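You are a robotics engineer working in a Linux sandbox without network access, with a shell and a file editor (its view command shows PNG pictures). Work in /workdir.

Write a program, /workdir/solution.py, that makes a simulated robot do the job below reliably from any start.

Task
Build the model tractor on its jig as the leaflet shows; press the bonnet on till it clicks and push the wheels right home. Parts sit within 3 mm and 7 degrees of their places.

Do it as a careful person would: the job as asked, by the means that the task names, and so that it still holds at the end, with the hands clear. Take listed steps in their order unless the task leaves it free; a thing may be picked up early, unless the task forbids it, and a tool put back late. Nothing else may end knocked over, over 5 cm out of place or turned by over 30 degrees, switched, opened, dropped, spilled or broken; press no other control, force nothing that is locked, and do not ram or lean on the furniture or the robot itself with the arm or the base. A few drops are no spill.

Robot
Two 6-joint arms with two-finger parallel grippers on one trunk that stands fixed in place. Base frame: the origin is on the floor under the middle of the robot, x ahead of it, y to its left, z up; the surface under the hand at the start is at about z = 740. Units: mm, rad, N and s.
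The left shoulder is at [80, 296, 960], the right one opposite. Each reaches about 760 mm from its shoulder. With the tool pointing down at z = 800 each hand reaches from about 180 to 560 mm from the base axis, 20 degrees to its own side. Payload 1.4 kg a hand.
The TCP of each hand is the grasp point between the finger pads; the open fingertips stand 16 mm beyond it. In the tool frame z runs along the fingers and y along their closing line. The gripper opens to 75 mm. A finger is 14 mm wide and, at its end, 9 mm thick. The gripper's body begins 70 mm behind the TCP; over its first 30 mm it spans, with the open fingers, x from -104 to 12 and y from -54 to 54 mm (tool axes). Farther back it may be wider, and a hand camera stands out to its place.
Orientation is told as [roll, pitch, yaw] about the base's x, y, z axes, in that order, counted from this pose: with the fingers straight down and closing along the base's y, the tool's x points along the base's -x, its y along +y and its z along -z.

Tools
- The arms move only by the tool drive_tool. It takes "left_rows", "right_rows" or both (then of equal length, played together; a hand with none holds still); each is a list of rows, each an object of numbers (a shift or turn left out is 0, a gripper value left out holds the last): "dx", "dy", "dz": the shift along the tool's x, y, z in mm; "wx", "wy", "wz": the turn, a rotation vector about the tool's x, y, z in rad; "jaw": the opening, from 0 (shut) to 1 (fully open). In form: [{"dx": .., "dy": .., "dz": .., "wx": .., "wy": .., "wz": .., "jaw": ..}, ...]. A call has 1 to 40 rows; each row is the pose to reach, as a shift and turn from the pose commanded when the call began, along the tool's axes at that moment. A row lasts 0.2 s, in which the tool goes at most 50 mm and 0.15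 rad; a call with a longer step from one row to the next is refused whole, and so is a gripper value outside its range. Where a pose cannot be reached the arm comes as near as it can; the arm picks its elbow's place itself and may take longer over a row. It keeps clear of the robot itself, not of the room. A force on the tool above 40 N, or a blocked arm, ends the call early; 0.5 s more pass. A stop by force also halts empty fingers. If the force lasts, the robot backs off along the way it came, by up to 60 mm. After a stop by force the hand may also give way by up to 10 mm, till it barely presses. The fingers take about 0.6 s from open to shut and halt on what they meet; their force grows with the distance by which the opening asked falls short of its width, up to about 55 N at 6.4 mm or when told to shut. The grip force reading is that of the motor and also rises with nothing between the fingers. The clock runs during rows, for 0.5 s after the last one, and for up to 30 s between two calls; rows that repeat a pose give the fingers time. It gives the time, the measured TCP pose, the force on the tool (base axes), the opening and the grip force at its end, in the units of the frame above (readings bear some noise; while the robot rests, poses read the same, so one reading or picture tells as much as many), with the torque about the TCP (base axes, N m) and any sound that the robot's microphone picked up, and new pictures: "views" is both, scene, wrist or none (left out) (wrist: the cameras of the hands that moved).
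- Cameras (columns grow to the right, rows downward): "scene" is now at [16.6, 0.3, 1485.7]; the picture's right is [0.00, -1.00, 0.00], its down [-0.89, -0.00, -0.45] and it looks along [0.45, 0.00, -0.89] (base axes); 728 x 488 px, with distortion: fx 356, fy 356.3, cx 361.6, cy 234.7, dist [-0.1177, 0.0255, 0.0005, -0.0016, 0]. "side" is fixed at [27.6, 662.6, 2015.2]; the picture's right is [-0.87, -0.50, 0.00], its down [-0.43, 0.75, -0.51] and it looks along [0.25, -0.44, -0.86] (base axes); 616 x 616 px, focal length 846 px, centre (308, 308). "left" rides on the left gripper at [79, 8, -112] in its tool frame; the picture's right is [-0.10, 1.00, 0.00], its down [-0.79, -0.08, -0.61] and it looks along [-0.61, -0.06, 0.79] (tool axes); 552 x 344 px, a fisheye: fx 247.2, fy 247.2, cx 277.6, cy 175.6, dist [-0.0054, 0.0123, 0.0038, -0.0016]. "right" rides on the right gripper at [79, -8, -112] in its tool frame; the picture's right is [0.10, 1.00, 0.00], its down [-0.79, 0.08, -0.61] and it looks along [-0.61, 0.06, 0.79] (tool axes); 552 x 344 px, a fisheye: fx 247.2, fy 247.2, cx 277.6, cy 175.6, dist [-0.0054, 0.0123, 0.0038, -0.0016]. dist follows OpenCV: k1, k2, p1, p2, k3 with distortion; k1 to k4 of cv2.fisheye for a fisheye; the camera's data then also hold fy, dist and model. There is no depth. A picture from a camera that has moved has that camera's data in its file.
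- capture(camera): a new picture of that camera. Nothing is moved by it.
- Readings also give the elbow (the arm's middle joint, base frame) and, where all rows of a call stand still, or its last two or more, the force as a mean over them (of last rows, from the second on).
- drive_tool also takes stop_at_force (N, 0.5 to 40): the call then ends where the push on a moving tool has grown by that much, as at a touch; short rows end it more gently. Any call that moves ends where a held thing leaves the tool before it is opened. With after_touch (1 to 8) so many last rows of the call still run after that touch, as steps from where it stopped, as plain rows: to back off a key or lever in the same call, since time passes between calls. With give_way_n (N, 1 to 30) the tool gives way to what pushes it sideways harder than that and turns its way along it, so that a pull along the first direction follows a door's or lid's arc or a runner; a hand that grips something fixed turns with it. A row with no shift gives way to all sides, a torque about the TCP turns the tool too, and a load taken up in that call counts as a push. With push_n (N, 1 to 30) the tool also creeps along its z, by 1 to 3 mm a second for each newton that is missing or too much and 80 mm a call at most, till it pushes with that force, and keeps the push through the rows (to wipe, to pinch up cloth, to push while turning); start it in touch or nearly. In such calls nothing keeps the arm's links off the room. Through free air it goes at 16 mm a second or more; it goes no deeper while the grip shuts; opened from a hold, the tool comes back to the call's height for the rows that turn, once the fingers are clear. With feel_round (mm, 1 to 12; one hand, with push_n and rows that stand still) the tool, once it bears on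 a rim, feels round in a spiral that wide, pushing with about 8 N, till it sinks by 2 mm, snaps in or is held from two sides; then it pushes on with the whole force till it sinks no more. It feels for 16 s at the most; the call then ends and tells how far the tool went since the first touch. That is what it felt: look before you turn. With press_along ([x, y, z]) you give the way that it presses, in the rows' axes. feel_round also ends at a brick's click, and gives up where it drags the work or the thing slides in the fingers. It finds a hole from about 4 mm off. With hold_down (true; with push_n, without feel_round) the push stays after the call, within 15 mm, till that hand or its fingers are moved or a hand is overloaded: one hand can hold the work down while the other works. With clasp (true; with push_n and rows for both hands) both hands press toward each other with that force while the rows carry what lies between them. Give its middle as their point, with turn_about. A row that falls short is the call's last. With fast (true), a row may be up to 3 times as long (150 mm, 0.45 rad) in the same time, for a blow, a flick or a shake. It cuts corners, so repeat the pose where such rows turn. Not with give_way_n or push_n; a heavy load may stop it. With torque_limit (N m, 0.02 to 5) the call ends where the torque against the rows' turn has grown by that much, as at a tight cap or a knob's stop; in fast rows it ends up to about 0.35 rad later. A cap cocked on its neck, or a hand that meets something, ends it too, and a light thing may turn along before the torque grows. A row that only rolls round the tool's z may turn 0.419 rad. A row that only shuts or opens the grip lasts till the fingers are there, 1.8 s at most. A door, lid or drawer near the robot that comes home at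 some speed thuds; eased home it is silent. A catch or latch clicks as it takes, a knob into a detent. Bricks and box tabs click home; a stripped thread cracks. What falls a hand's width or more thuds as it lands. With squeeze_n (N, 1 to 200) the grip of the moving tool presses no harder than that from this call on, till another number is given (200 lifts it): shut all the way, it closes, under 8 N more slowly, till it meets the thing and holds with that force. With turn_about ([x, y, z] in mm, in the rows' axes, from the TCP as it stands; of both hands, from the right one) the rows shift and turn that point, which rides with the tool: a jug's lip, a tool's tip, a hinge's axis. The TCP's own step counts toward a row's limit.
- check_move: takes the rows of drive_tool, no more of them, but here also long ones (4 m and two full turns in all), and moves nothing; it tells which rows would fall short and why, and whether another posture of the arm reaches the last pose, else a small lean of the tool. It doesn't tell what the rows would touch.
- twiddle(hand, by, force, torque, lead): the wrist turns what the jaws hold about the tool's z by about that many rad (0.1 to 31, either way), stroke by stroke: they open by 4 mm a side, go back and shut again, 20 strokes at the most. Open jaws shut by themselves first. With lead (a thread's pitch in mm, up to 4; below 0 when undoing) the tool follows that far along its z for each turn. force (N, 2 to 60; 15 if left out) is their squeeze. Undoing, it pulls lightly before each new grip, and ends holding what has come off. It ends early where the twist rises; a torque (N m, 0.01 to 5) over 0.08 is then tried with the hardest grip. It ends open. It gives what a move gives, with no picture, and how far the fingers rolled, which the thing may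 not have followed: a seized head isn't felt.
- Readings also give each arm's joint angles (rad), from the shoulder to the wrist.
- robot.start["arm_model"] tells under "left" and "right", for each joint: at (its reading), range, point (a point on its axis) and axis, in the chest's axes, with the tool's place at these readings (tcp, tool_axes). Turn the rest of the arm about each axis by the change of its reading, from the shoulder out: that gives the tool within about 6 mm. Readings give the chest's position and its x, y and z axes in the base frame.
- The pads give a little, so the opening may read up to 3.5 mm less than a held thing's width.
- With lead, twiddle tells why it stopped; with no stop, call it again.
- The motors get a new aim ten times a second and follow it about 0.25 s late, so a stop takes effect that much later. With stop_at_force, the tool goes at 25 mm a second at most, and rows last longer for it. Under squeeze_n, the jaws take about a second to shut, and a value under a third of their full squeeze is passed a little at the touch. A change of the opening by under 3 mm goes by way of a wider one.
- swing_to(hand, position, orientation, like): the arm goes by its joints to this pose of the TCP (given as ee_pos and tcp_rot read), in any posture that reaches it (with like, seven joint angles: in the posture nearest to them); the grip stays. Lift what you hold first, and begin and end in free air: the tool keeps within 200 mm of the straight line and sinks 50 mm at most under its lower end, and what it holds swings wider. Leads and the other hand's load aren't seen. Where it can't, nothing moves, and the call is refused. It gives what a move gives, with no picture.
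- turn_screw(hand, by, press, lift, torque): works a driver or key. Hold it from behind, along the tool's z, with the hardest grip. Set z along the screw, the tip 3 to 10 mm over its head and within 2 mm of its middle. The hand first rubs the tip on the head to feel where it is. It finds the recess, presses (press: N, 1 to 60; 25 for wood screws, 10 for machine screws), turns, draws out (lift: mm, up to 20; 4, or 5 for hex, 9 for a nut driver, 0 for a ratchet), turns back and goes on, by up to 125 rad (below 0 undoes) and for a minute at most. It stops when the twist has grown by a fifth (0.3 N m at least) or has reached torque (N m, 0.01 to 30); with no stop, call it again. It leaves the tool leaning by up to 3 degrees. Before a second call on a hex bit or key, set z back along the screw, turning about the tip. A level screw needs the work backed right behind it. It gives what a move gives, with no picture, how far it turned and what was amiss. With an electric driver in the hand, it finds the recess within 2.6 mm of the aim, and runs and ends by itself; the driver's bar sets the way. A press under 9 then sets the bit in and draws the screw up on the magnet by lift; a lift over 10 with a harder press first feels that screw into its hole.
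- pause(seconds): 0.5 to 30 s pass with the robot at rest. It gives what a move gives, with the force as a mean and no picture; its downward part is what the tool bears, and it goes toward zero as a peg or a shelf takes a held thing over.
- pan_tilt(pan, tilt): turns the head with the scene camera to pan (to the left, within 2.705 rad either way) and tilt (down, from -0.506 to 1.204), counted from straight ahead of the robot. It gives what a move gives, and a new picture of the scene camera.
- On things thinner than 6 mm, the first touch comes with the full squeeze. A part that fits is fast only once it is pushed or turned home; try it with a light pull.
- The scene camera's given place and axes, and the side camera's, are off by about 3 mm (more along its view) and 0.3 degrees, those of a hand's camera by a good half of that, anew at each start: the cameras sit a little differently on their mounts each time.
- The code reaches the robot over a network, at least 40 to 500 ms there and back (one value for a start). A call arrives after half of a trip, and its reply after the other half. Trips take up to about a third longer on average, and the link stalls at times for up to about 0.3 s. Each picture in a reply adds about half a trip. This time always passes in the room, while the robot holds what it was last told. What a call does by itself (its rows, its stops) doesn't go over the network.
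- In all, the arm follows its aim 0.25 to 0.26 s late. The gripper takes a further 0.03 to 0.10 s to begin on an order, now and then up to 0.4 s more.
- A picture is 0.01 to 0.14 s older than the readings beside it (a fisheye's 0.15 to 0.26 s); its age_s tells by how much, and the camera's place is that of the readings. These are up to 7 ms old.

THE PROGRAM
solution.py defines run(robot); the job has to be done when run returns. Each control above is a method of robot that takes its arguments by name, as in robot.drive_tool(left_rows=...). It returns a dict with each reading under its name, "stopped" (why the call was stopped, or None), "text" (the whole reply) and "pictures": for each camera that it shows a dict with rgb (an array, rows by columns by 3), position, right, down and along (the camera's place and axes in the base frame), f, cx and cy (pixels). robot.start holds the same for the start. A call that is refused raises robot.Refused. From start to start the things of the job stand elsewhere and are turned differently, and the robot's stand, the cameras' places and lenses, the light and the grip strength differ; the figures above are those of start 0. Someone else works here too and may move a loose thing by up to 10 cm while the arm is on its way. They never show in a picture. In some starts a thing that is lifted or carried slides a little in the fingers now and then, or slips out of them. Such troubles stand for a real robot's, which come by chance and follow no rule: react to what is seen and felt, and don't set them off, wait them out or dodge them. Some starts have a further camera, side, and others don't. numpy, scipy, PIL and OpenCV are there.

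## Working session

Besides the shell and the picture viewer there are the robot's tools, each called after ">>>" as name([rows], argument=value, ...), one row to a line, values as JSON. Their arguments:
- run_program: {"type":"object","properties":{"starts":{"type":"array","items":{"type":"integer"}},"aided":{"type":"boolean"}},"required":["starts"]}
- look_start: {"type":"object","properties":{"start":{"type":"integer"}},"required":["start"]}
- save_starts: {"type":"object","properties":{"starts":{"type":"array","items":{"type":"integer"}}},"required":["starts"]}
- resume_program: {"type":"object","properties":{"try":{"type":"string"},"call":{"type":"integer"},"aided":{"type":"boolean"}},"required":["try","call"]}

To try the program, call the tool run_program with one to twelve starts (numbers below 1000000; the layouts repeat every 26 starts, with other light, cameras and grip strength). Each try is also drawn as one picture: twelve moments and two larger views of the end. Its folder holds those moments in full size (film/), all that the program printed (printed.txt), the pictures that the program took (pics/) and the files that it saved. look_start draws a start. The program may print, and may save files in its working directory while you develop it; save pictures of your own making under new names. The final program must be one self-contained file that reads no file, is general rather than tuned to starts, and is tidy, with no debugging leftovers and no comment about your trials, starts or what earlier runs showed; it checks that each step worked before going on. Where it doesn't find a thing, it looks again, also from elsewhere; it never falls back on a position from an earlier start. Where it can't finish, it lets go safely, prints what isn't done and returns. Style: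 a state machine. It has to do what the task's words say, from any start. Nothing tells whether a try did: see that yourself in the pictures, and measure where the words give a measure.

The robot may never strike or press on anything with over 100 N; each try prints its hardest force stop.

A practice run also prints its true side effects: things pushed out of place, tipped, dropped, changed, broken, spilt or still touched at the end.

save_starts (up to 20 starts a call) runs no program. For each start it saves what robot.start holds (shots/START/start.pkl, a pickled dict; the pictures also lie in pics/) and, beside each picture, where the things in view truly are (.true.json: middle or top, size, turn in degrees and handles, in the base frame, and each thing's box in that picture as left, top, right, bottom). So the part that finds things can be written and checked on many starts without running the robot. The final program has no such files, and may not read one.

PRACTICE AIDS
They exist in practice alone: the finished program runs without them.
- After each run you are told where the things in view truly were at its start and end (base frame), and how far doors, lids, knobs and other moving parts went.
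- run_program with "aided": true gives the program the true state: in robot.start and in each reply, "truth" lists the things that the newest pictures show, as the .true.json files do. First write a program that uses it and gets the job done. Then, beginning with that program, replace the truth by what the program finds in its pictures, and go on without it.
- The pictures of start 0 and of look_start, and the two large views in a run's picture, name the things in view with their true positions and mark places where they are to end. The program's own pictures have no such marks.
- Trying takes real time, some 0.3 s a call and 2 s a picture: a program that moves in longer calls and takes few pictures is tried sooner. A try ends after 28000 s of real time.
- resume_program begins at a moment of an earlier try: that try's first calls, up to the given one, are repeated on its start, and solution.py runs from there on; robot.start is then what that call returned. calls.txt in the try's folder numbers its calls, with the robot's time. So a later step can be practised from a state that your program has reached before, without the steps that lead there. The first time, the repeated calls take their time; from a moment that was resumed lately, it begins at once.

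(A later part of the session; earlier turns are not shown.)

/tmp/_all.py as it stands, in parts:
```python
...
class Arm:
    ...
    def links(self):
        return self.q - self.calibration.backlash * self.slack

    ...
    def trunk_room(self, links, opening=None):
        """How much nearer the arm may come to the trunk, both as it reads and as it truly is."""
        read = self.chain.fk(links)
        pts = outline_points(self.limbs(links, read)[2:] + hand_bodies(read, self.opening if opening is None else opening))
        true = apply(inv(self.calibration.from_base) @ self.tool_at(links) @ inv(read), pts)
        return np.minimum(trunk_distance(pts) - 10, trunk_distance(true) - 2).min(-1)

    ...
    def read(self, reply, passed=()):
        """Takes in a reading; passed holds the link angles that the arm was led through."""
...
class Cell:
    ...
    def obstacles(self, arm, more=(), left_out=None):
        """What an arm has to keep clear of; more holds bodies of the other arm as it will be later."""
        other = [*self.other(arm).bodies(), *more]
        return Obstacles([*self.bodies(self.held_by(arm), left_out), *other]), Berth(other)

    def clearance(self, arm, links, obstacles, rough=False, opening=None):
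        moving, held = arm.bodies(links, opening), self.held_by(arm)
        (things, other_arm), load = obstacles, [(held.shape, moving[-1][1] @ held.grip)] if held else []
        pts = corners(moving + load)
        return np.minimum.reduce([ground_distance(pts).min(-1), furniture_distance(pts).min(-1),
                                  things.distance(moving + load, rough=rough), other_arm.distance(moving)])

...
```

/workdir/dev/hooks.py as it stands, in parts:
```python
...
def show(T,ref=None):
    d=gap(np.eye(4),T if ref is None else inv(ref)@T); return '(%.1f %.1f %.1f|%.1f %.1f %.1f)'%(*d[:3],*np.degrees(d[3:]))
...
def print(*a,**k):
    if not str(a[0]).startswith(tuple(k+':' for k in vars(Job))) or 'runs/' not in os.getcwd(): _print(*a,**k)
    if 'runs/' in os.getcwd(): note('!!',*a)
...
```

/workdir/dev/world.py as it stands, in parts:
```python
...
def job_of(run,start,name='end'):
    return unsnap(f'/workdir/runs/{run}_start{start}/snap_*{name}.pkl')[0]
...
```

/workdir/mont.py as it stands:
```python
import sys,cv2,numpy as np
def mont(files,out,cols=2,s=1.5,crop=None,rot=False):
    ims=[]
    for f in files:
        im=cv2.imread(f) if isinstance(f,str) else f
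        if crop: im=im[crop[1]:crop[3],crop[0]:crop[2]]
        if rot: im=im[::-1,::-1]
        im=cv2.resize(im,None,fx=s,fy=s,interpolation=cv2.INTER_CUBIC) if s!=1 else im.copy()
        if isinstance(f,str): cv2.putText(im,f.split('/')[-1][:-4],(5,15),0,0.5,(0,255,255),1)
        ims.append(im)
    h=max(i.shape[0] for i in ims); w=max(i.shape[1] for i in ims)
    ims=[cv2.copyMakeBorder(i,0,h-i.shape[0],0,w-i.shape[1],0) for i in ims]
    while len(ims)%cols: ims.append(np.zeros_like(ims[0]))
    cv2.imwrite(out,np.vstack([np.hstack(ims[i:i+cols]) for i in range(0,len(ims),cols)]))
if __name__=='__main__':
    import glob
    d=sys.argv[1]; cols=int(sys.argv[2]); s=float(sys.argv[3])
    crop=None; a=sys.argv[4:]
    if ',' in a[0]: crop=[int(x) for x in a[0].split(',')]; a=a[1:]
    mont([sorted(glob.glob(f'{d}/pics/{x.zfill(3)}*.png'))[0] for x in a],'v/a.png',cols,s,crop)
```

```bash
cd /workdir && cat src/90_job* src/20_kin* src/47_slots*
```

```text
# ----------------------------------------------------------------------------------------------
# The job as a state machine: each state does one step, checks it, and names the state to follow
# ----------------------------------------------------------------------------------------------
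SETBACKS_PER_STEP, LEVELLINGS_PER_STEP, REPAIRS_PER_PART = 10, 4, 3


class Job:
    def __init__(self, robot):
        self.cell = Cell(robot)
        self.survey, self.hands = Survey(self.cell), Hands(self.cell)
        self.todo, self.repairs, self.setbacks, self.levellings = list(SLOTS), [], 0, 0
        self.ready = self.clearing = False
        self.part = self.step = self.fitting = None

    def advance(self, state):
        try:
            return getattr(self, state)()
        except (Setback, self.cell.robot.Refused) as trouble:
            print(f'{state}: {trouble}')
            self.setbacks += 1
            return 'recover' if self.setbacks <= SETBACKS_PER_STEP else 'give_up'

    @property
    def wants_levelling(self):
        cell = self.cell
        return cell.askew and cell.latched and cell.thing('bonnet').slot and self.levellings < LEVELLINGS_PER_STEP

    def settle(self):
        """The arms have done what they were at."""
        for arm in self.cell.arms:
            arm.aim = arm.retreat = None

    def reopen(self, thing):
        """Puts a fitted part back at the head of the list, unless it was seen to often enough."""
        if self.repairs.count(thing.slot.name) >= REPAIRS_PER_PART:
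            return False
        self.repairs.append(thing.slot.name)
        self.todo, self.part, thing.slot = [thing.slot, *self.todo], thing, None
        return True

    def set_up(self):
        cell, survey = self.cell, self.survey
        for arm in cell.arms:
            cell.follow(arm, [arm.home], 32)
        survey.find_board()
        survey.take_stock()
        for arm in cell.arms:
            survey.calibrate(arm)
        survey.find_chassis()
        self.ready = True
        return 'choose'

    def choose(self):
        cell, self.clearing = self.cell, False
        bonnet = cell.thing('bonnet')
        if bonnet.slot and not cell.latched and self.reopen(bonnet):
            return 'grip_again'
        if self.wants_levelling:
            return 'level'
        if not self.todo:
            return 'inspect'
        self.survey.take_stock()
        parts = [thing for thing in cell.loose() if thing.kind == self.todo[0].kind]
        found = [thing for thing in parts if thing.place is not None]
        if not found:
            self.survey.search(parts[0])
            return 'choose'
        self.part = min(found, key=lambda thing: len(found) > 1 and Plan(cell, thing, self.todo[0]).price)
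        return 'plan' if self.part.examined else 'examine'

    def examine(self):
        self.survey.examine(self.part)
        return 'plan'

    def plan(self):
        cell, part = self.cell, self.part
        self.settle()
        if self.clearing:
            self.step = easiest_rest(cell, part) if part.hand else easiest_take(cell, part, EZ * LIFT)
        else:
            self.step = Plan(cell, part, self.todo[0]).step
        if self.step:
            return self.step.kind
        if self.clearing:
            return 'give_up'
        self.setbacks += 1
        return 'make_room' if self.setbacks <= SETBACKS_PER_STEP else 'give_up'

    def make_room(self):
        """No grasp will do: the part, or a neighbour in its way, is set down elsewhere; or the part is nudged."""
        cell, part = self.cell, self.part
        self.clearing = True
        if part.hand:
            return 'plan'
        neighbours = [thing for thing in cell.loose() if thing is not part and thing.place is not None]
        for thing in sorted(neighbours, key=lambda thing: size(thing.middle - part.middle))[:4]:
            place, thing.place = thing.place, None
            helps, thing.place = Plan(cell, part, self.todo[0]).step, place
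            if helps:
                self.part = thing
                return 'plan' if thing.examined else 'examine'
        if part.kind not in HOLDERS:
            self.step = easiest_take(cell, part, EZ * LIFT) or easiest_nudge(cell, part)
            if self.step:
                return self.step.kind
        part.examined = False
        raise Setback(f'no grasp takes the {part.kind} to its place')

    def nudge(self):
        self.hands.nudge(self.part, self.step)
        self.clearing = False
        return 'examine'

    def take(self):
        self.hands.take(self.part, self.step)
        return 'plan'

    def hand_over(self):
        self.hands.hand_over(self.part, self.step)
        return 'plan'

    def put_down(self):
        self.hands.put_down(self.part, self.step.place)
        self.survey.examine(self.part)
        return 'choose' if self.clearing else 'plan'

    def insert(self):
        self.fitting = Fitting(self.hands, self.part, self.todo[0], self.step.place)
        self.fitting.approach()
        return 'enter'

    def enter(self):
        self.fitting.enter()
        return 'push_home'

    def push_home(self):
        self.fitting.push_home()
        return 'release'

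    def release(self):
        self.hands.let_go(self.part)
        if self.survey.seating(self.part, self.todo[0], self.fitting.look()) == 'home':
            return 'tick_off'
        return 'check'

    def check(self):
        """A closer look at a part that may or may not be in its slot."""
        part, slot = self.part, self.todo[0]
        pts = cube(self.cell.slot_pose(slot)[0][:3, 3], 15)
        views = self.survey.look_over(pts, ((0.3, -0.7, -0.7), (0.3, 0.7, -0.7)))
        verdict = self.survey.seating(part, slot, views)
        if verdict == 'away':
            part.forget()
            raise Setback(f'the {part.kind} is not in its slot')
        return 'tick_off' if verdict == 'home' or self.repairs.count(slot.name) >= REPAIRS_PER_PART else 'grip_again'

    def grip_again(self):
        cell, part, slot = self.cell, self.part, self.todo[0]
        print(f'the {part.kind} is not right home')
        self.repairs.append(slot.name)
        step = easiest_take(cell, part, cell.slot_pose(slot)[1])
        if step is None:
            return 'tick_off'
        self.hands.grip(part, step)
        self.fitting = Fitting(self.hands, part, slot, cell.nearest_seat(slot, part.pose))
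        return 'push_home'

    def tick_off(self):
        self.settle()
        self.part.slot, self.part = self.todo.pop(0), None
        self.setbacks = self.levellings = 0
        return 'choose'

    def level(self):
        """The chassis has leaned. Where it still hangs on the side of its jig, it is set down level."""
        cell, bonnet = self.cell, self.cell.thing('bonnet')
        self.levellings += 1
        cell.park(*cell.arms)
        self.survey.look_over(cube((0, 0, 30), 60), ((0.4, -0.6, -0.7), (0.4, 0.6, -0.7)))
        step = abs(cell.lean) > LEVEL and easiest_take(cell, bonnet, 4 * EZ)
        note('  lean %.1f' % cell.lean, cell.askew, show(cell.chassis.pose), step and step.arm.side, cell.robot.file)
        cell.askew = bool(step)
        if step:
            print('the chassis hangs on the side of its jig')
            self.hands.level(bonnet, step)
            self.settle()
        return 'recover'

    def inspect(self):
        """Looks the whole tractor over, and sees again to a part that has come out of place."""
        views = self.survey.look_over(cube((0, 0, 30), 70), ((0.7, 0, -0.7), (0, -0.7, -0.7), (0, 0.7, -0.7)))
        if self.wants_levelling:
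            return 'level'
        amiss = [thing for thing in self.cell.things[1:] if thing.slot and not thing.slot.covered
                 and (self.survey.seating(thing, thing.slot, views) != 'home' or thing.slot.clicks > self.cell.latched)]
        if any(self.reopen(thing) for thing in amiss):
            return 'check'
        self.todo = [thing.slot for thing in amiss]
        return 'finish'

    def recover(self):
        cell, part = self.cell, self.part
        for arm in cell.arms:
            self.hands.withdraw(arm)
        if not self.ready:
            return 'set_up'
        if self.wants_levelling:
            return 'level'
        if cell.askew:
            cell.place_base(cell.chassis, pose())
        if part and part.hand:
            self.clearing |= not self.hands.finds_grip(part)
            cell.park(*cell.arms)
            cell.look_from_head()
            return 'plan'
        if part and part.place is not None and not part.examined:
            slot = self.todo[0]
            if apart(part.place, cell.slot_pose(slot)[0])[0] < slot.depth + 25:
                return 'check'
            if part.overview is None:
                part.forget()
        return 'choose'

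    def give_up(self):
        """Sets down what is held, where it can."""
        for arm in self.cell.arms:
            with suppress(Setback, self.cell.robot.Refused):
                self.hands.withdraw(arm)
                held = self.cell.held_by(arm)
                step = held and easiest_rest(self.cell, held)
                if step:
                    self.hands.put_down(held, step.place)
        return 'finish'

    def finish(self):
        with suppress(Setback, self.cell.robot.Refused):
            self.cell.park(*self.cell.arms)
        print('not done: ' + '; '.join(slot.name for slot in self.todo) if self.todo else 'the tractor is built')


def run(robot):
    job, state = Job(robot), 'set_up'
    while state:
        state = job.advance(state)
# ----------------------------------------------------------------------------------------------
# Kinematics of one arm (base frame)
# ----------------------------------------------------------------------------------------------
JOINTS = [0, 1, 3, 4, 5, 6]


def read_pose(reply, side):
    return pose(reply[side + '_ee_pos'], Rotation.from_euler('xyz', reply[side + '_tcp_rot']).as_matrix() @ TOOL_DOWN)


def cross_matrix(a):
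    return np.array([[0, -a[2], a[1]], [a[2], 0, -a[0]], [-a[1], a[0], 0]])


def angle_about(axis, u, v):
    """The turn about the axis that takes u nearest to v."""
    return np.arctan2(np.cross(u, v) @ axis, (u * v).sum(-1) - (u @ axis) * (v @ axis))


def swung(axis, angle, v):
    c, s = np.cos(angle)[..., None], np.sin(angle)[..., None]
    return v * c + np.cross(axis, v) * s + axis * np.asarray(v @ axis)[..., None] * (1 - c)


class Chain:
    """Forward and inverse kinematics; joint angles may come in batches."""

    def __init__(self, start, side):
        model = start['arm_model'][side]
        chest = pose(start['chest position'], np.array(start['chest axes'], float).T)
        self.at = np.array(model['at'])[JOINTS]
        self.lo, self.hi = np.array(model['range'])[JOINTS].T
        self.axes = unit(np.array(model['axis'])[JOINTS] @ chest[:3, :3].T)
        self.points = apply(chest, np.array(model['point'])[JOINTS])
        self.tool = chest @ pose(model['tcp'], Rotation.from_matrix(np.array(model['tool_axes']).T).as_matrix())
        self.K = [cross_matrix(a) for a in self.axes]

    def frames(self, q):
        """Tool poses, and the joints' axes and points."""
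        q = np.asarray(q, float)
        R, p = np.broadcast_to(np.eye(3), q.shape[:-1] + (3, 3)), np.zeros(q.shape[:-1] + (3,))
        axes, points = [], []
        for i, K in enumerate(self.K):
            axes.append(R @ self.axes[i])
            points.append(R @ self.points[i] + p)
            a = (q[..., i] - self.at[i])[..., None, None]
            R = R @ (np.eye(3) + np.sin(a) * K + (1 - np.cos(a)) * (K @ K))
            p = points[-1] - R @ self.points[i]
        T = np.zeros(q.shape[:-1] + (4, 4))
        T[..., :3, :3], T[..., :3, 3], T[..., 3, 3] = R @ self.tool[:3, :3], R @ self.tool[:3, 3] + p, 1
        return T, np.stack(axes, -2), np.stack(points, -2)

    def fk(self, q):
        return self.frames(q)[0]

    def ik(self, T):
        """Joint angles for tool poses (elbow up), and each one's margin (rad) to the ends of its travel."""
        a, P = self.axes, self.points
        wrist = P[5] + a[5] * np.dot(P[4] - P[5], a[5])
        W = T[..., :3, :3] @ apply(inv(self.tool), wrist) + T[..., :3, 3]
        d0 = angle_about(a[0], wrist - P[0], W - P[0])
        W = P[0] + swung(a[0], -d0, W - P[0])
        roll = swung(a[0], -d0, T[..., :3, :3] @ (self.tool[:3, :3].T @ a[5]))
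        side = swung(a[0], -d0, T[..., :3, :3] @ (self.tool[:3, :3].T @ a[4]))
        lean = np.cross(a[4], a[5]) @ a[1]
        d4 = np.sign(lean) * (np.arcsin(np.clip(roll @ a[1], -1, 1)) - np.arcsin(a[5] @ a[1]))
        pitch = angle_about(a[1], swung(a[4], d4, a[5]), roll)
        d5 = angle_about(a[5], a[4], swung(a[4], -d4, swung(a[1], -pitch, side)))
        flat = np.eye(3) - np.outer(a[1], a[1])
        reach = (W - swung(a[1], pitch, wrist - P[3]) - P[1]) @ flat
        upper, fore = (P[2] - P[1]) @ flat, (P[3] - P[2]) @ flat
        cosine = ((reach ** 2).sum(-1) - upper @ upper - fore @ fore) / (2 * size(upper) * size(fore))
        bend = np.arccos(np.clip(cosine, -1, 1))
        d2 = bend - angle_about(a[1], upper, fore)
        d1 = angle_about(a[1], upper + swung(a[1], d2, fore), reach)
        q = self.at + np.stack([d0, d1, d2, pitch - d1 - d2, d4, d5], -1)
        middle = (self.lo + self.hi) / 2
        q = (q - middle + np.pi) % (2 * np.pi) - np.pi + middle
        margin = np.minimum(np.minimum(q - self.lo, self.hi - q).min(-1), 0.5 * (bend - 0.25))
        return q, np.minimum(margin, np.minimum(1 - cosine, 1 + cosine) * 20)
# ----------------------------------------------------------------------------------------------
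# The leaflet's steps
# ----------------------------------------------------------------------------------------------
def slot(name, place, depth, forces=(5, 8, 11), way_out=EZ, nose=0.0, on='chassis', clicks=False, covered=False):
    """Where a part belongs on what carries it, how deep it goes in, the pushes to try, the way that it comes out,
    and how far its leading face lies from its origin."""
    return SimpleNamespace(name=name, kind=name.split(',')[0], place=place, depth=depth, forces=forces,
                           way_out=np.asarray(way_out, float), nose=nose, on=on, clicks=clicks, covered=covered)


SIDES = ((1, 'right'), (-1, 'left'))
AXLE_PUSHES = (3, 3.5, 4)  # a harder push from the side would shove the chassis off its jig
SLOTS = [
    slot('radiator', pose((0, 80.9, 45.9)), 5.8, covered=True),
    slot('engine', pose((0, 39.8, 46.7)), 4.7, covered=True),
    slot('bonnet', pose((0, 44.8, 71.9)), 14, (14, 22, 31), clicks=True),
    slot('exhaust', pose((0, 17.1, 22.0)), 9.6, on='bonnet'),
    slot('seat', pose((0, -56, 63.7)), 9.0),
    slot('steering wheel', pose((0, -16, 93.9)), 11.3),
    *[slot(f'mudguard, {side}', spin(EZ, 90 - 90 * s, (28 * s, -55, 58.7)), 10.0) for s, side in SIDES],
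    *[slot(f'front wheel, {side}', pose((40.2 * s, 70, 32)), 16.4, AXLE_PUSHES, s * EX, 6.5) for s, side in SIDES],
    *[slot(f'rear wheel, {side}', pose((47 * s, -55, 50)), 24.2, AXLE_PUSHES, s * EX, 10.9) for s, side in SIDES],
]
```

```bash
cd /workdir && tail -40 runs/037_start181/log.txt | cut -c1-220; cat dev/hooks.py dev/x.py; cat dev/mk.py
```

```text
[569] check mudguard, left
  seating mudguard, left [1.2 -0.6 1.6|-0.7 -6.4 -0.5] 0.73 182 pics/620_right.png
[575] tick_off mudguard, left
   truth chassis [525.0, 51.0, 816.0] -91.0 0
[575] choose front wheel, right
!! choose: the left hand is at the end of its reach
[577] recover front wheel, right
[577] choose front wheel, right
!! choose: the left hand is at the end of its reach
[577] recover front wheel, right
[577] choose front wheel, right
!! choose: the left hand is at the end of its reach
[577] recover front wheel, right
[577] choose front wheel, right
!! choose: the left hand is at the end of its reach
[577] recover front wheel, right
[577] choose front wheel, right
!! choose: the left hand is at the end of its reach
[577] recover front wheel, right
[577] choose front wheel, right
!! choose: the left hand is at the end of its reach
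[577] recover front wheel, right
[577] choose front wheel, right
!! choose: the left hand is at the end of its reach
[577] recover front wheel, right
[577] choose front wheel, right
!! choose: the left hand is at the end of its reach
[577] recover front wheel, right
[577] choose front wheel, right
!! choose: the left hand is at the end of its reach
[577] recover front wheel, right
[577] choose front wheel, right
!! choose: the left hand is at the end of its reach
[577] recover front wheel, right
[577] choose front wheel, right
!! choose: the left hand is at the end of its reach
[577] give_up front wheel, right
[577] finish front wheel, right
!! not done: front wheel, right; front wheel, left; rear wheel, right; rear wheel, left
!! rss 313 cpu 102
# ---- development hooks (never in the final file) ----
import pickle, glob, os, time, json
np.set_printoptions(precision=1, suppress=True, linewidth=170)
NAMES={'engine block':'engine','radiator':'radiator','exhaust stack':'exhaust','steering wheel':'steering wheel','tractor seat':'seat','mudguard':'mudguard','big rear wheel':'rear wheel','small front wheel':'front wheel','bonnet':'bonnet','tractor chassis':'chassis'}
CENTRE={'bonnet':(0,0,16),'seat':(0,-0.8,19),'mudguard':(7,0,20.2),'engine':(0,0,15),'radiator':(0,0,20),'steering wheel':(0,0,6),'exhaust':(0,0,26),'front wheel':(0,0,0),'rear wheel':(0,0,0),'chassis':(0,0,66)}
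def from_truth(t,B):
    kind=NAMES[t['name']]; R=spin(EZ,t['yaw']+90)
    if t.get('tilt',0)>45:
        if kind in('mudguard','engine'): R=R@spin(EY,-90 if abs(t['tilt']-90)<20 or kind=='engine' else 60)
        if kind=='radiator': R=R@spin(EX,90)
        if kind=='seat': R=R@spin(EX,69)
    return kind,pose(np.array(t['centre'])-B[:3,3])@R@pose(-np.array(CENTRE[kind],float))
_files={}
class Spy:
    def __init__(self,robot,count=0): self.__dict__.update(robot=robot,count=count,start=robot.start,Refused=robot.Refused,last=robot.start,truth=robot.start.get('truth'),file=None,skips=0)
    def __getattr__(self,name):
        f=getattr(self.robot,name)
        def call(**k):
            self.count+=1; r=f(**k); self.last=r
            if r.get('truth'): self.truth=r['truth']
            if name!='drive_tool' and 'heard' in r['text']: note('   >>',self.count,name,first(r['text'])[:100])
            if name=='drive_tool':
                t=first(r['text']).strip(' |')
                if t and (t!=self.__dict__.get('said') or 'heard' in t): note('   >>',self.count,t[:300])
                self.said=t; self.force={s:r[s+'_force'] for s in ('left','right')}
            for cam,p in (r.get('pictures') or {}).items():
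                fs=sorted(glob.glob(f'pics/*_{cam}.png'),key=lambda f:int(f[5:].split('_')[0]))
                if fs: _files[id(p['rgb'])]=(p['rgb'],os.path.abspath(fs[-1])); self.file=fs[-1]
            for key in list(_files)[:-80]: del _files[key]
            return r
        return call
def _shapes():
    d={k:v for k,v in globals().items() if isinstance(v,Shape)}; d.update({'S'+k:v for k,v in SHAPES.items()}); d.update({'F%d'%i:f[0] for i,f in enumerate(FIXTURES)}); d.update({'slot%d'%i:s for i,s in enumerate(SLOTS)}); return d
def snap(name,obj,spy):
    ids={id(v):k for k,v in _shapes().items()}
    class P(pickle.Pickler):
        def persistent_id(self,o):
            if o is spy: return ('robot',)
            if isinstance(o,type) and globals().get(o.__name__) is o and o.__module__==Shape.__module__: return ('class',o.__name__)
            if id(o) in ids: return ('shape',ids[id(o)])
            if isinstance(o,np.ndarray) and id(o) in _files: return ('rgb',_files[id(o)][1])
    with open(f'snap_{spy.count:04d}_{name}.pkl'.replace(' ',''),'wb') as f: P(f).dump(obj)
def unsnap(path,spy=None):
    sh=_shapes()
    class U(pickle.Unpickler):
        def persistent_load(self,k):
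            if k[0]=='robot': return spy
            if k[0]=='class': return globals()[k[1]]
            if k[0]=='shape': return sh[k[1]]
            if not os.path.exists(k[1]): return np.zeros((488,728,3) if 'scene' in k[1] else (344,552,3),np.uint8)
            rgb=cv2.imread(k[1])[:,:,::-1].copy(); _files[id(rgb)]=(rgb,k[1]); return rgb
    path=sorted(glob.glob(path))[-1]
    if spy: spy.count=int(os.path.basename(path).split('_')[1])
    o=U(open(path,'rb')).load()
    if spy:
        job=o[0]
        for a in job.cell.arms:
            if a.side+'_ee_pos' in spy.start: assert apart(a.chain.fk(a.q),read_pose(spy.start,a.side))[0]<4,'snapshot does not match the call'
    return o
def show(T,ref=None):
    d=gap(np.eye(4),T if ref is None else inv(ref)@T); return '(%.1f %.1f %.1f|%.1f %.1f %.1f)'%(*d[:3],*np.degrees(d[3:]))
def first(text): return ' | '.join(l for l in text.split('\n') if not l.startswith(('left_','right_','t:','chest','head')) and 'joints allow a turn' not in l)
_print=print
def note(*a):
    with open('log.txt','a') if 'runs/' in os.getcwd() else open('/dev/stdout','a') as f: _print(*a,file=f)
def print(*a,**k):
    if not str(a[0]).startswith(tuple(k+':' for k in vars(Job))) or 'runs/' not in os.getcwd(): _print(*a,**k)
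    if 'runs/' in os.getcwd(): note('!!',*a)
def drive_job(job,state,spy,stop=()):
    while state and state not in stop:
        t0=time.process_time(); w0=time.time(); snap(state,(job,state),spy); c0=spy.count
        name=job.todo[0].name if job.todo else ''
        if state not in('plan',): note(f'[{c0}] {state} {name}')
        new=job.advance(state)
        if state=='tick_off' and spy.truth: tell_fit(job,name)
        if state in('set_up',) or time.process_time()-t0>20: note(f'    ({state}: cpu {time.process_time()-t0:.0f} real {time.time()-w0:.0f})')
        state=new
    snap('end',(job,state),spy)
def start_number(): return int(os.getcwd().split('start')[-1])
def slots_named(*names): return [next(s for s in SLOTS if s.name==n) for n in names]
def tell_truth(job,kind=None):
    job.cell.robot.capture(camera='scene')
    for t in job.cell.robot.truth or []:
        k=NAMES.get(t['name'])
        if k and (kind is None or k in kind): note('   truth',k,np.array(t['centre'])-job.cell.board[:3,3],t['yaw'],t.get('tilt'))
def tell_fit(job,name):
    T={}
    for t in job.cell.robot.truth: T.setdefault(NAMES.get(t['name']),[]).append(t)
    if 'chassis' in T: c=T['chassis'][0]; note('   truth chassis',c['centre'],c['yaw'],c.get('tilt'))
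SHARES=''
def note_shares(a,b):
    global SHARES; SHARES='%.2f %.2f'%(a,b)
def off(T,ref):
    d=gap(ref,T); return '[%.1f %.1f %.1f|%.1f %.1f %.1f]'%(*d[:3],*np.degrees(d[3:]))
def run(robot):
    spy=Spy(robot); job=Job(spy)
    drive_job(job,'set_up',spy)
    import resource; print('rss',resource.getrusage(resource.RUSAGE_SELF).ru_maxrss//1024,'cpu %.0f'%time.process_time())
"""usage: mk.py [exp.py]  -> writes solution.py from src/*.py (+ the experiment, which overrides run); without: strips the notes"""
import glob,sys,re
src='\n\n'.join(open(f).read().rstrip('\n')+'\n' for f in sorted(glob.glob('/workdir/src/*.py')))
if not sys.argv[1:]: src=re.sub(r'(?m)^ *note(_\w+)?\(.*\n','',src)
for f in sys.argv[1:]: src+='\n\n'+open(f).read()
compile(src,'solution.py','exec')
open('/workdir/solution.py','w').write(src); print(len(src.splitlines()),'lines')
```

```bash
cd /workdir && cat dev/world.py | head -120; ls runs/037_start181/ | grep snap | tail -20
```

```text
exec(open('/workdir/dev/lib.py').read())
import inspect
def use(*fs):
    for f in fs: exec(compile(open('/workdir/dev/'+f).read(),f,'exec'),inspect.stack()[1].frame.f_globals)
use('hooks.py')
def fake_cell(s):
    st=pickle.load(open(f'/workdir/shots/{s}/start.pkl','rb')); c=Cell(SimpleNamespace(start=st)); B=board_true(s); c.set_board(B)
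    for a in c.arms: a.q=a.home.copy()
    c.things=[c.chassis]
    for t in truths(s%26):
        if t['name'] in NAMES and 'chassis' not in t['name']: c.things.append(Thing(*from_truth(t,B)))
    return c
def closeup(v,target,span,bodies=(),others=(),px=440,g=0.7,text=''):
    z=np.asarray(target,float)-v.eye; dist=norm(z); z=unit(z); x=unit(np.cross(z,EZ if z[2]>-0.97 else EX)); R=np.stack([x,np.cross(z,x),z],1); f=px*dist/span; q=(np.arange(px)-px/2+0.5)/f
    uv=v.lens.project(np.stack([*np.meshgrid(q,q),np.ones((px,px))],-1)@R.T@v.cam[:3,:3]).astype(np.float32)
    im=gam(cv2.remap(v.rgb,uv,None,cv2.INTER_LANCZOS4)[:,:,::-1].copy(),g)
    for k,(sh,T) in enumerate(bodies):
        E=sh.edges; eye=apply(inv(T),v.eye); d=E.p-eye; a,b=(E.n1*unit(d)).sum(1),(E.n2*unit(d)).sum(1)
        i=np.nonzero((a*b<0)|(E.sharp&(np.maximum(a,b)<-0.12)))[0]; i=i[v.sees(apply(T,E.p[i]),[o for o in others if o[0] is not sh])]; i=i[sh.hits(eye,unit(d[i]))[0]>size(d[i])-0.8]
        cc=(apply(T,E.p[i])-v.eye)@R
        for p in cc[:,:2]/cc[:,2:]*f+px/2-0.5: cv2.circle(im,(int(p[0]*8),int(p[1]*8)),7,[(0,255,0),(255,0,255),(0,255,255),(255,128,0)][k%4],-1,cv2.LINE_AA,3)
    cv2.putText(im,text or '%.0f'%dist,(5,15),0,0.45,(0,255,255)); return im
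def out(ims,cols=3,f='a'): mont(ims,f'/workdir/v/{f}.png',cols,1)
def surveys(run='020'):
    return {int(f.split('start')[1].split('/')[0]):unsnap(f) for f in sorted(glob.glob(f'/workdir/runs/{run}_start*/snap*survey.pkl'))}
def relocated(run='020'):
    S=surveys(run); f=f'/workdir/dev/cams{run}.pkl'
    if not os.path.exists(f):
        D={}
        for s,c in S.items():
            for a in c.arms:
                vs=[(i,v) for i,v in enumerate(c.views) if v.arm is a and v.trust==1]; k=Calibration(a.chain,a.mount,c.board)
                for (i,v),(q,sl,cam,w) in zip(vs,a.calibration.samples):
                    r=locate_camera(v.rgb,v.lens,k.camera(q,sl)[0],k.spread(q,sl))
                    if r: k.learn(q,sl,*r); D[s,i]=k.camera(q,sl)[0]
                D[s,a.side]=(k.terms,k.doubt,k.samples,k.rest)
        pickle.dump(D,open(f,'wb'))
    D=pickle.load(open(f,'rb'))
    for s,c in S.items():
        for a in c.arms: k=a.calibration; k.terms,k.doubt,k.samples,k.rest=D[s,a.side]
        for v in c.views+[c.head_view]: v.balance=white_balance(v.rgb,np.ones(3))
        v.cam=Grid(v.rgb,v.lens).settle(shifted(v.cam,-5*EZ),(3,2.5,2,2,1.5,1.5,1.5,1.2,1.2))[0]; v.eye=v.cam[:3,3]
        for i,v in enumerate(c.views):
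            if (s,i) in D: M=D[s,i]@inv(v.cam); v.cam=D[s,i]; v.eye=v.cam[:3,3]; n=0 if v.arm.side=='left' else 9; v.robot=[(sh,M@T if n<=j<n+9 else T) for j,(sh,T) in enumerate(v.robot)]
            else: v.trust=0.05
    return S
def versus(kind,T,tr,B):
    c=apply(T,CENTRE[kind])-(np.array(tr['centre'])-B[:3,3]); tilt=np.degrees(np.arccos(np.clip(T[2,2],-1,1))); yaw=np.degrees(np.arctan2(-T[1,1],-T[0,1]))
    per={'engine':180,'radiator':180,'steering wheel':120,'exhaust':1e-3}.get(kind,360)
    return c,tilt-tr.get('tilt',0),(yaw-tr['yaw']+per/2)%per-per/2
def loose(c): return [(t,tr) for t,tr in zip(c.things[1:],[t for t in c.truth if t['name'] in NAMES and 'chassis' not in t['name']])]
def outline(im,lens,cam,bodies,col=(0,255,0),s=1.0,off=(0,0)):
    for sh,T in bodies:
        for v,_ in sh.solids:
            p=apply(inv(cam)@T,v)
            if p[:,2].min()<5: continue
            uv=((lens.project(p)-off+0.5)*s-0.5)
            cv2.polylines(im,[(cv2.convexHull(uv.astype(np.float32))*8).astype(np.int32)],True,col,1,cv2.LINE_AA,3)
def job_of(run,start,name='end'):
    return unsnap(f'/workdir/runs/{run}_start{start}/snap_*{name}.pkl')[0]
def why(c,arm,th,site,some,way_out,spare,over=8):
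    tools=((site@symmetries(th.kind))[:,None]@some.tools).reshape(-1,4,4); op=np.tile(open_for(some.widths,spare),len(symmetries(th.kind))); w=np.tile(some.widths,len(symmetries(th.kind)))
    k=tools[:,2,2]<0.2; tools,op,w=tools[k],op[k],w[k]
    k=arm.chain.ik(c.board@tools)[1]>-0.05; tools,op,w=tools[k],op[k],w[k]
    if not len(tools): return 'unreachable'
    ends=np.stack([tools,backed(tools),shifted(tools,way_out),shifted(tools,-over*unit(way_out))]); links,m=arm.links_for(ends,1)
    bulk=corners(arm.limbs(links[:3],ends[:3])+[(PALM_HULL,ends[:3])]); whole=np.concatenate([bulk,corners(hand_bodies(ends[:3],op)[:2])],-2); ob=Obstacles(c.bodies(th))
    x,y,z=np.moveaxis(whole,-1,0)
    D=dict(reach=(m.min(0)-0.025)*100,tip=ground_distance(corners(hand_bodies(tools,op,FINGER,PALM))).min(-1)+2,bulk=ground_distance(bulk).min((0,2))-1,furn=furniture_distance(whole).min((0,2))+1,trunk=arm.trunk_room(links[[1,2]],op).min(0)-3,
      obst=np.min([ob.distance(hand_bodies(p,op),12.0) for p in (tools,backed(tools,20),backed(tools),shifted(tools,way_out))],0)-0.5)
    A=np.array(list(D.values())); ok=(A>=0).all(0); i=np.minimum(A,0).sum(0).argmax() if not ok.any() else A.min(0).argmax()
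    return f'{ok.sum()}/{len(tools)} best w{w[i]:.0f} z{np.round(tools[i,:3,2],1)} '+' '.join(f'{k}:{v[i]:.1f}' for k,v in D.items() if v[i]<0)
def why2(c,arm,th,site,some,way_out,spare,leans=None):
    o=[]
    for w in np.unique(some.widths):
        k=some.widths==w; tools=some.tools[k]
        if leans is not None: tools=np.concatenate([tools@l for l in leans if abs(l[1,2])*(w+15)<9])
        r=why(c,arm,th,site,SimpleNamespace(tools=tools,widths=np.full(len(tools),w)),way_out,spare)
        if r!='unreachable' and sum(map(float,[x.split(':')[1] for x in r.split() if ':' in x]))>-25: o.append(r.replace('best ',''))
    return arm.side[0]+': '+' | '.join(o)
def built(s,n):
    c=fake_cell(s)
    for t in c.things[1:]:
        if t.kind not in HOLDERS: t.place=set_down(t.shape,t.place) if beyond_mat(t.middle)>30 or beyond_mat(t.middle)<-30 else t.place
    for sl in SLOTS[:n]:
        t=[t for t in c.things if t.kind==sl.kind and not t.slot][0]; t.slot=sl; t.place=c.slot_pose(sl)[0]
    return c
snap_0507_take.pkl
snap_0519_recover.pkl
snap_0522_choose.pkl
snap_0526_examine.pkl
snap_0532_plan.pkl
snap_0532_take.pkl
snap_0543_insert.pkl
snap_0543_plan.pkl
snap_0551_enter.pkl
snap_0563_push_home.pkl
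snap_0567_release.pkl
snap_0569_check.pkl
snap_0569_recover.pkl
snap_0575_choose.pkl
snap_0575_tick_off.pkl
snap_0577_choose.pkl
snap_0577_end.pkl
snap_0577_finish.pkl
snap_0577_give_up.pkl
snap_0577_recover.pkl
```

```bash
cd /workdir && sed -n '/\[543\] insert/,/\[575\] choose/p' runs/037_start181/log.txt | cut -c1-240; cat > /tmp/t1.py <<'E'
exec(open('/workdir/dev/world.py').read())
job=job_of('037',181,'0577_end'.split('_')[1]); c=job.cell
np.set_printoptions(precision=3)
for a in c.arms: print(a.side,a.links,a.chain.lo,a.chain.hi,a.home, show(a.tool), c.clearance(a,a.links[None],c.obstacles(a)), a.trunk_room(a.links[None]))
E
OMP_NUM_THREADS=1 timeout 200 python3 /tmp/t1.py; cat dev/lib.py | head -30
```

```text
[543] insert mudguard, left
  grip (-0.4 -1.4 -0.2|0.2 0.1 3.6) [71.3 70.8 70.4 71.1] 229 pics/596_right.png
[551] enter mudguard, left
  hover [-0.4 1.2 12.7|0.6 0.3 -0.5] 0.73 0.57 bias [-0.2  0.8 -2.3] [ 0.4  0.2 -0. ] (0.8 1.0 -0.1|-0.0 0.0 0.2) 2
  peck [ 0.  0. -0.] -1.6 [ 0.5 -0.4 -0. ] [0.5 -0.3 8.4|-0.8 -0.6 0.6] 0.72 0.56 pics/604_right.png
  wiggle -7.5 [ 0.3 -0.4  0. ] 0.72 0.55 (0.3 0.9 0.1|-0.1 -0.0 -0.5)
[563] push_home mudguard, left
  pressed 5 [0.1 -0.2 0.6|0.6 0.2 -0.6] 0.71 0.56 [-1.2, -1.0, -3.2] base (0.2 0.9 0.0|-0.1 -0.0 -0.4) pics/612_right.png
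[567] release mudguard, left
  leaves 26.0 0.0 [ 3.6  9.2 12.1 13.3 16.1 20.1 15.   9. ]
!! release: the left hand is at the end of its reach
[569] recover mudguard, left
[569] check mudguard, left
  seating mudguard, left [1.2 -0.6 1.6|-0.7 -6.4 -0.5] 0.73 182 pics/620_right.png
[575] tick_off mudguard, left
   truth chassis [525.0, 51.0, 816.0] -91.0 0
[575] choose front wheel, right
left [ 0.912  1.04   2.051 -1.541  2.771  1.572] [-2.583 -1.536  0.035 -1.536  0.035 -2.059] [3.019 2.059 3.054 1.536 3.107 2.059] [-0.285 -0.271  1.559  1.33   1.568 -0.005] (-50.1 -58.5 99.4|-77.5 54.9 -54.7) [1.143] [39.875]
right [-0.284 -0.276  1.555  1.332  1.575 -0.007] [-2.583 -1.536  0.035 -1.536  0.035 -2.059] [3.019 2.059 3.054 1.536 3.107 2.059] [-0.285 -0.271  1.559  1.33   1.568 -0.005] (-227.9 -422.5 361.1|18.3 148.2 -6.3) [22.] [146.673]
import glob, json, pickle, os, sys, time
_src = ''.join(open(f).read() + '\n\n' for f in sorted(glob.glob('/workdir/src/*.py')))
open('/tmp/_all.py','w').write(_src)
exec(compile(_src, '/tmp/_all.py', 'exec'))
sys.path.insert(0,'/workdir')
from mont import mont
norm=lambda v:float(np.linalg.norm(v))
np.set_printoptions(precision=2, suppress=True, linewidth=170)
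def loadpic(f):
    f=f[:-4] if f.endswith('.png') else f
    d=json.load(open(f+'.json')); d['rgb']=cv2.imread(f+'.png')[:,:,::-1].copy()
    for k in ('position','right','down','along'): d[k]=np.array(d[k])
    return d
def campose(d):
    R=np.stack([d['right'],d['down'],d['along']],1); u,s,vt=np.linalg.svd(R)
    return pose(d['position'],u@vt)
def save(f,rgb): cv2.imwrite(f,np.clip(rgb,0,255).astype(np.uint8)[:,:,::-1] if rgb.ndim==3 else np.clip(rgb,0,255).astype(np.uint8))
def truths(s):
    th={}
    for f in glob.glob(f'/workdir/shots/{s}/pics/*.true.json'):
        for t in json.load(open(f))['things']: th[(t['name'],tuple(t['centre']))]=t
    return list(th.values())
def board_true(s):
    ex=[t for t in truths(s%26) if t['name']=='exhaust stack'][0]['centre']
    return pose((ex[0]-55,ex[1]-160,750))
def plot(series,w=900,h=220,title=''):
    im=np.full((h,w,3),255,np.uint8); al=np.concatenate([np.asarray(s,float) for s in series]); lo,hi=al.min(),al.max()+1e-9
    cols=[(255,0,0),(0,0,255),(0,150,0),(200,0,200),(0,160,160),(120,120,0)]
    if lo<0<hi: y=int(h-10-(0-lo)/(hi-lo)*(h-20)); cv2.line(im,(0,y),(w,y),(200,200,200))
    for s,c in zip(series,cols):
```

```bash
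cd /workdir && cat src/10_geometry.py | head -90; cat dev/ed.py
```

```text
# ----------------------------------------------------------------------------------------------
# Poses (4 x 4 matrices, mm) and cameras
# ----------------------------------------------------------------------------------------------
EX, EY, EZ = np.eye(3)
TOOL_DOWN = np.diag([-1.0, 1.0, -1.0])
deg = np.radians


def unit(v):
    v = np.asarray(v, float)
    return v / (np.linalg.norm(v, axis=-1, keepdims=True) + 1e-12)


def size(v):
    return np.linalg.norm(v, axis=-1)


def flip(R):
    return np.swapaxes(R, -1, -2)


def turn(w):
    """Rotation matrices of rotation vectors."""
    w = np.array(w, float)
    return Rotation.from_rotvec(w.reshape(-1, 3)).as_matrix().reshape(w.shape + (3,))


def turn_of(R):
    return Rotation.from_matrix(R[..., :3, :3].reshape(-1, 3, 3)).as_rotvec().reshape(R.shape[:-2] + (3,))


def pose(p=(0, 0, 0), R=np.eye(3)):
    T = np.zeros(np.broadcast_shapes(np.shape(p)[:-1], np.shape(R)[:-2]) + (4, 4))
    T[..., :3, :3], T[..., :3, 3], T[..., 3, 3] = R, p, 1
    return T


def spin(axis, degrees, p=(0, 0, 0)):
    return pose(p, turn(unit(axis) * deg(degrees)[..., None]))


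def inv(T):
    R = flip(T[..., :3, :3])
    return pose(-(R @ T[..., :3, 3:])[..., 0], R)


def apply(T, pts):
    """Points carried by a pose; by a batch of poses, all the points by each."""
    pts = np.asarray(pts, float)
    return pts @ flip(T[..., :3, :3]) + (T[..., None, :3, 3] if pts.ndim > 1 and T.ndim > 2 else T[..., :3, 3])


def nudged(T, d):
    """T shifted by d[:3] and turned by d[3:] about its own origin, both in the outer axes."""
    return pose(T[..., :3, 3] + d[..., :3], turn(d[..., 3:]) @ T[..., :3, :3])


def shifted(T, d):
    return pose(T[..., :3, 3] + d, T[..., :3, :3])


def gap(A, B):
    """The nudge that takes A to B."""
    return np.concatenate([B[..., :3, 3] - A[..., :3, 3], turn_of(B[..., :3, :3] @ flip(A[..., :3, :3]))], -1)


def apart(A, B):
    """Distance (mm) and angle (degrees) between two poses."""
    d = gap(A, B)
    return size(d[..., :3]), np.degrees(size(d[..., 3:]))


def rigid(T):
    """The same pose, rid of rounding errors in its axes."""
    return pose(T[:3, 3], turn(turn_of(T)))


def camera_pose(picture):
    return rigid(pose(picture['position'], np.stack([picture[key] for key in ('right', 'down', 'along')], 1)))


class Lens:
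    """Maps between camera axes (right, down, along) and pixels."""

    def __init__(self, picture):
        self.f = np.array([picture['f'], picture.get('fy', picture['f'])], float)
        self.c = np.array([picture['cx'], picture['cy']], float) + PIXEL_ORIGIN
        self.fisheye = picture.get('model') == 'fisheye'
        self.k = np.r_[np.asarray(picture.get('dist', []), float), np.zeros(5)][:5]
        self.height, self.width = picture['rgb'].shape[:2]
def sub(p,*pairs):
    import glob
    p=glob.glob('/workdir/src/'+p+'*')[0] if '/' not in p else p
    s=open(p).read()
    for a,b in pairs:
        assert s.count(a)==1,(p,a,s.count(a)); s=s.replace(a,b)
    open(p,'w').write(s)
```

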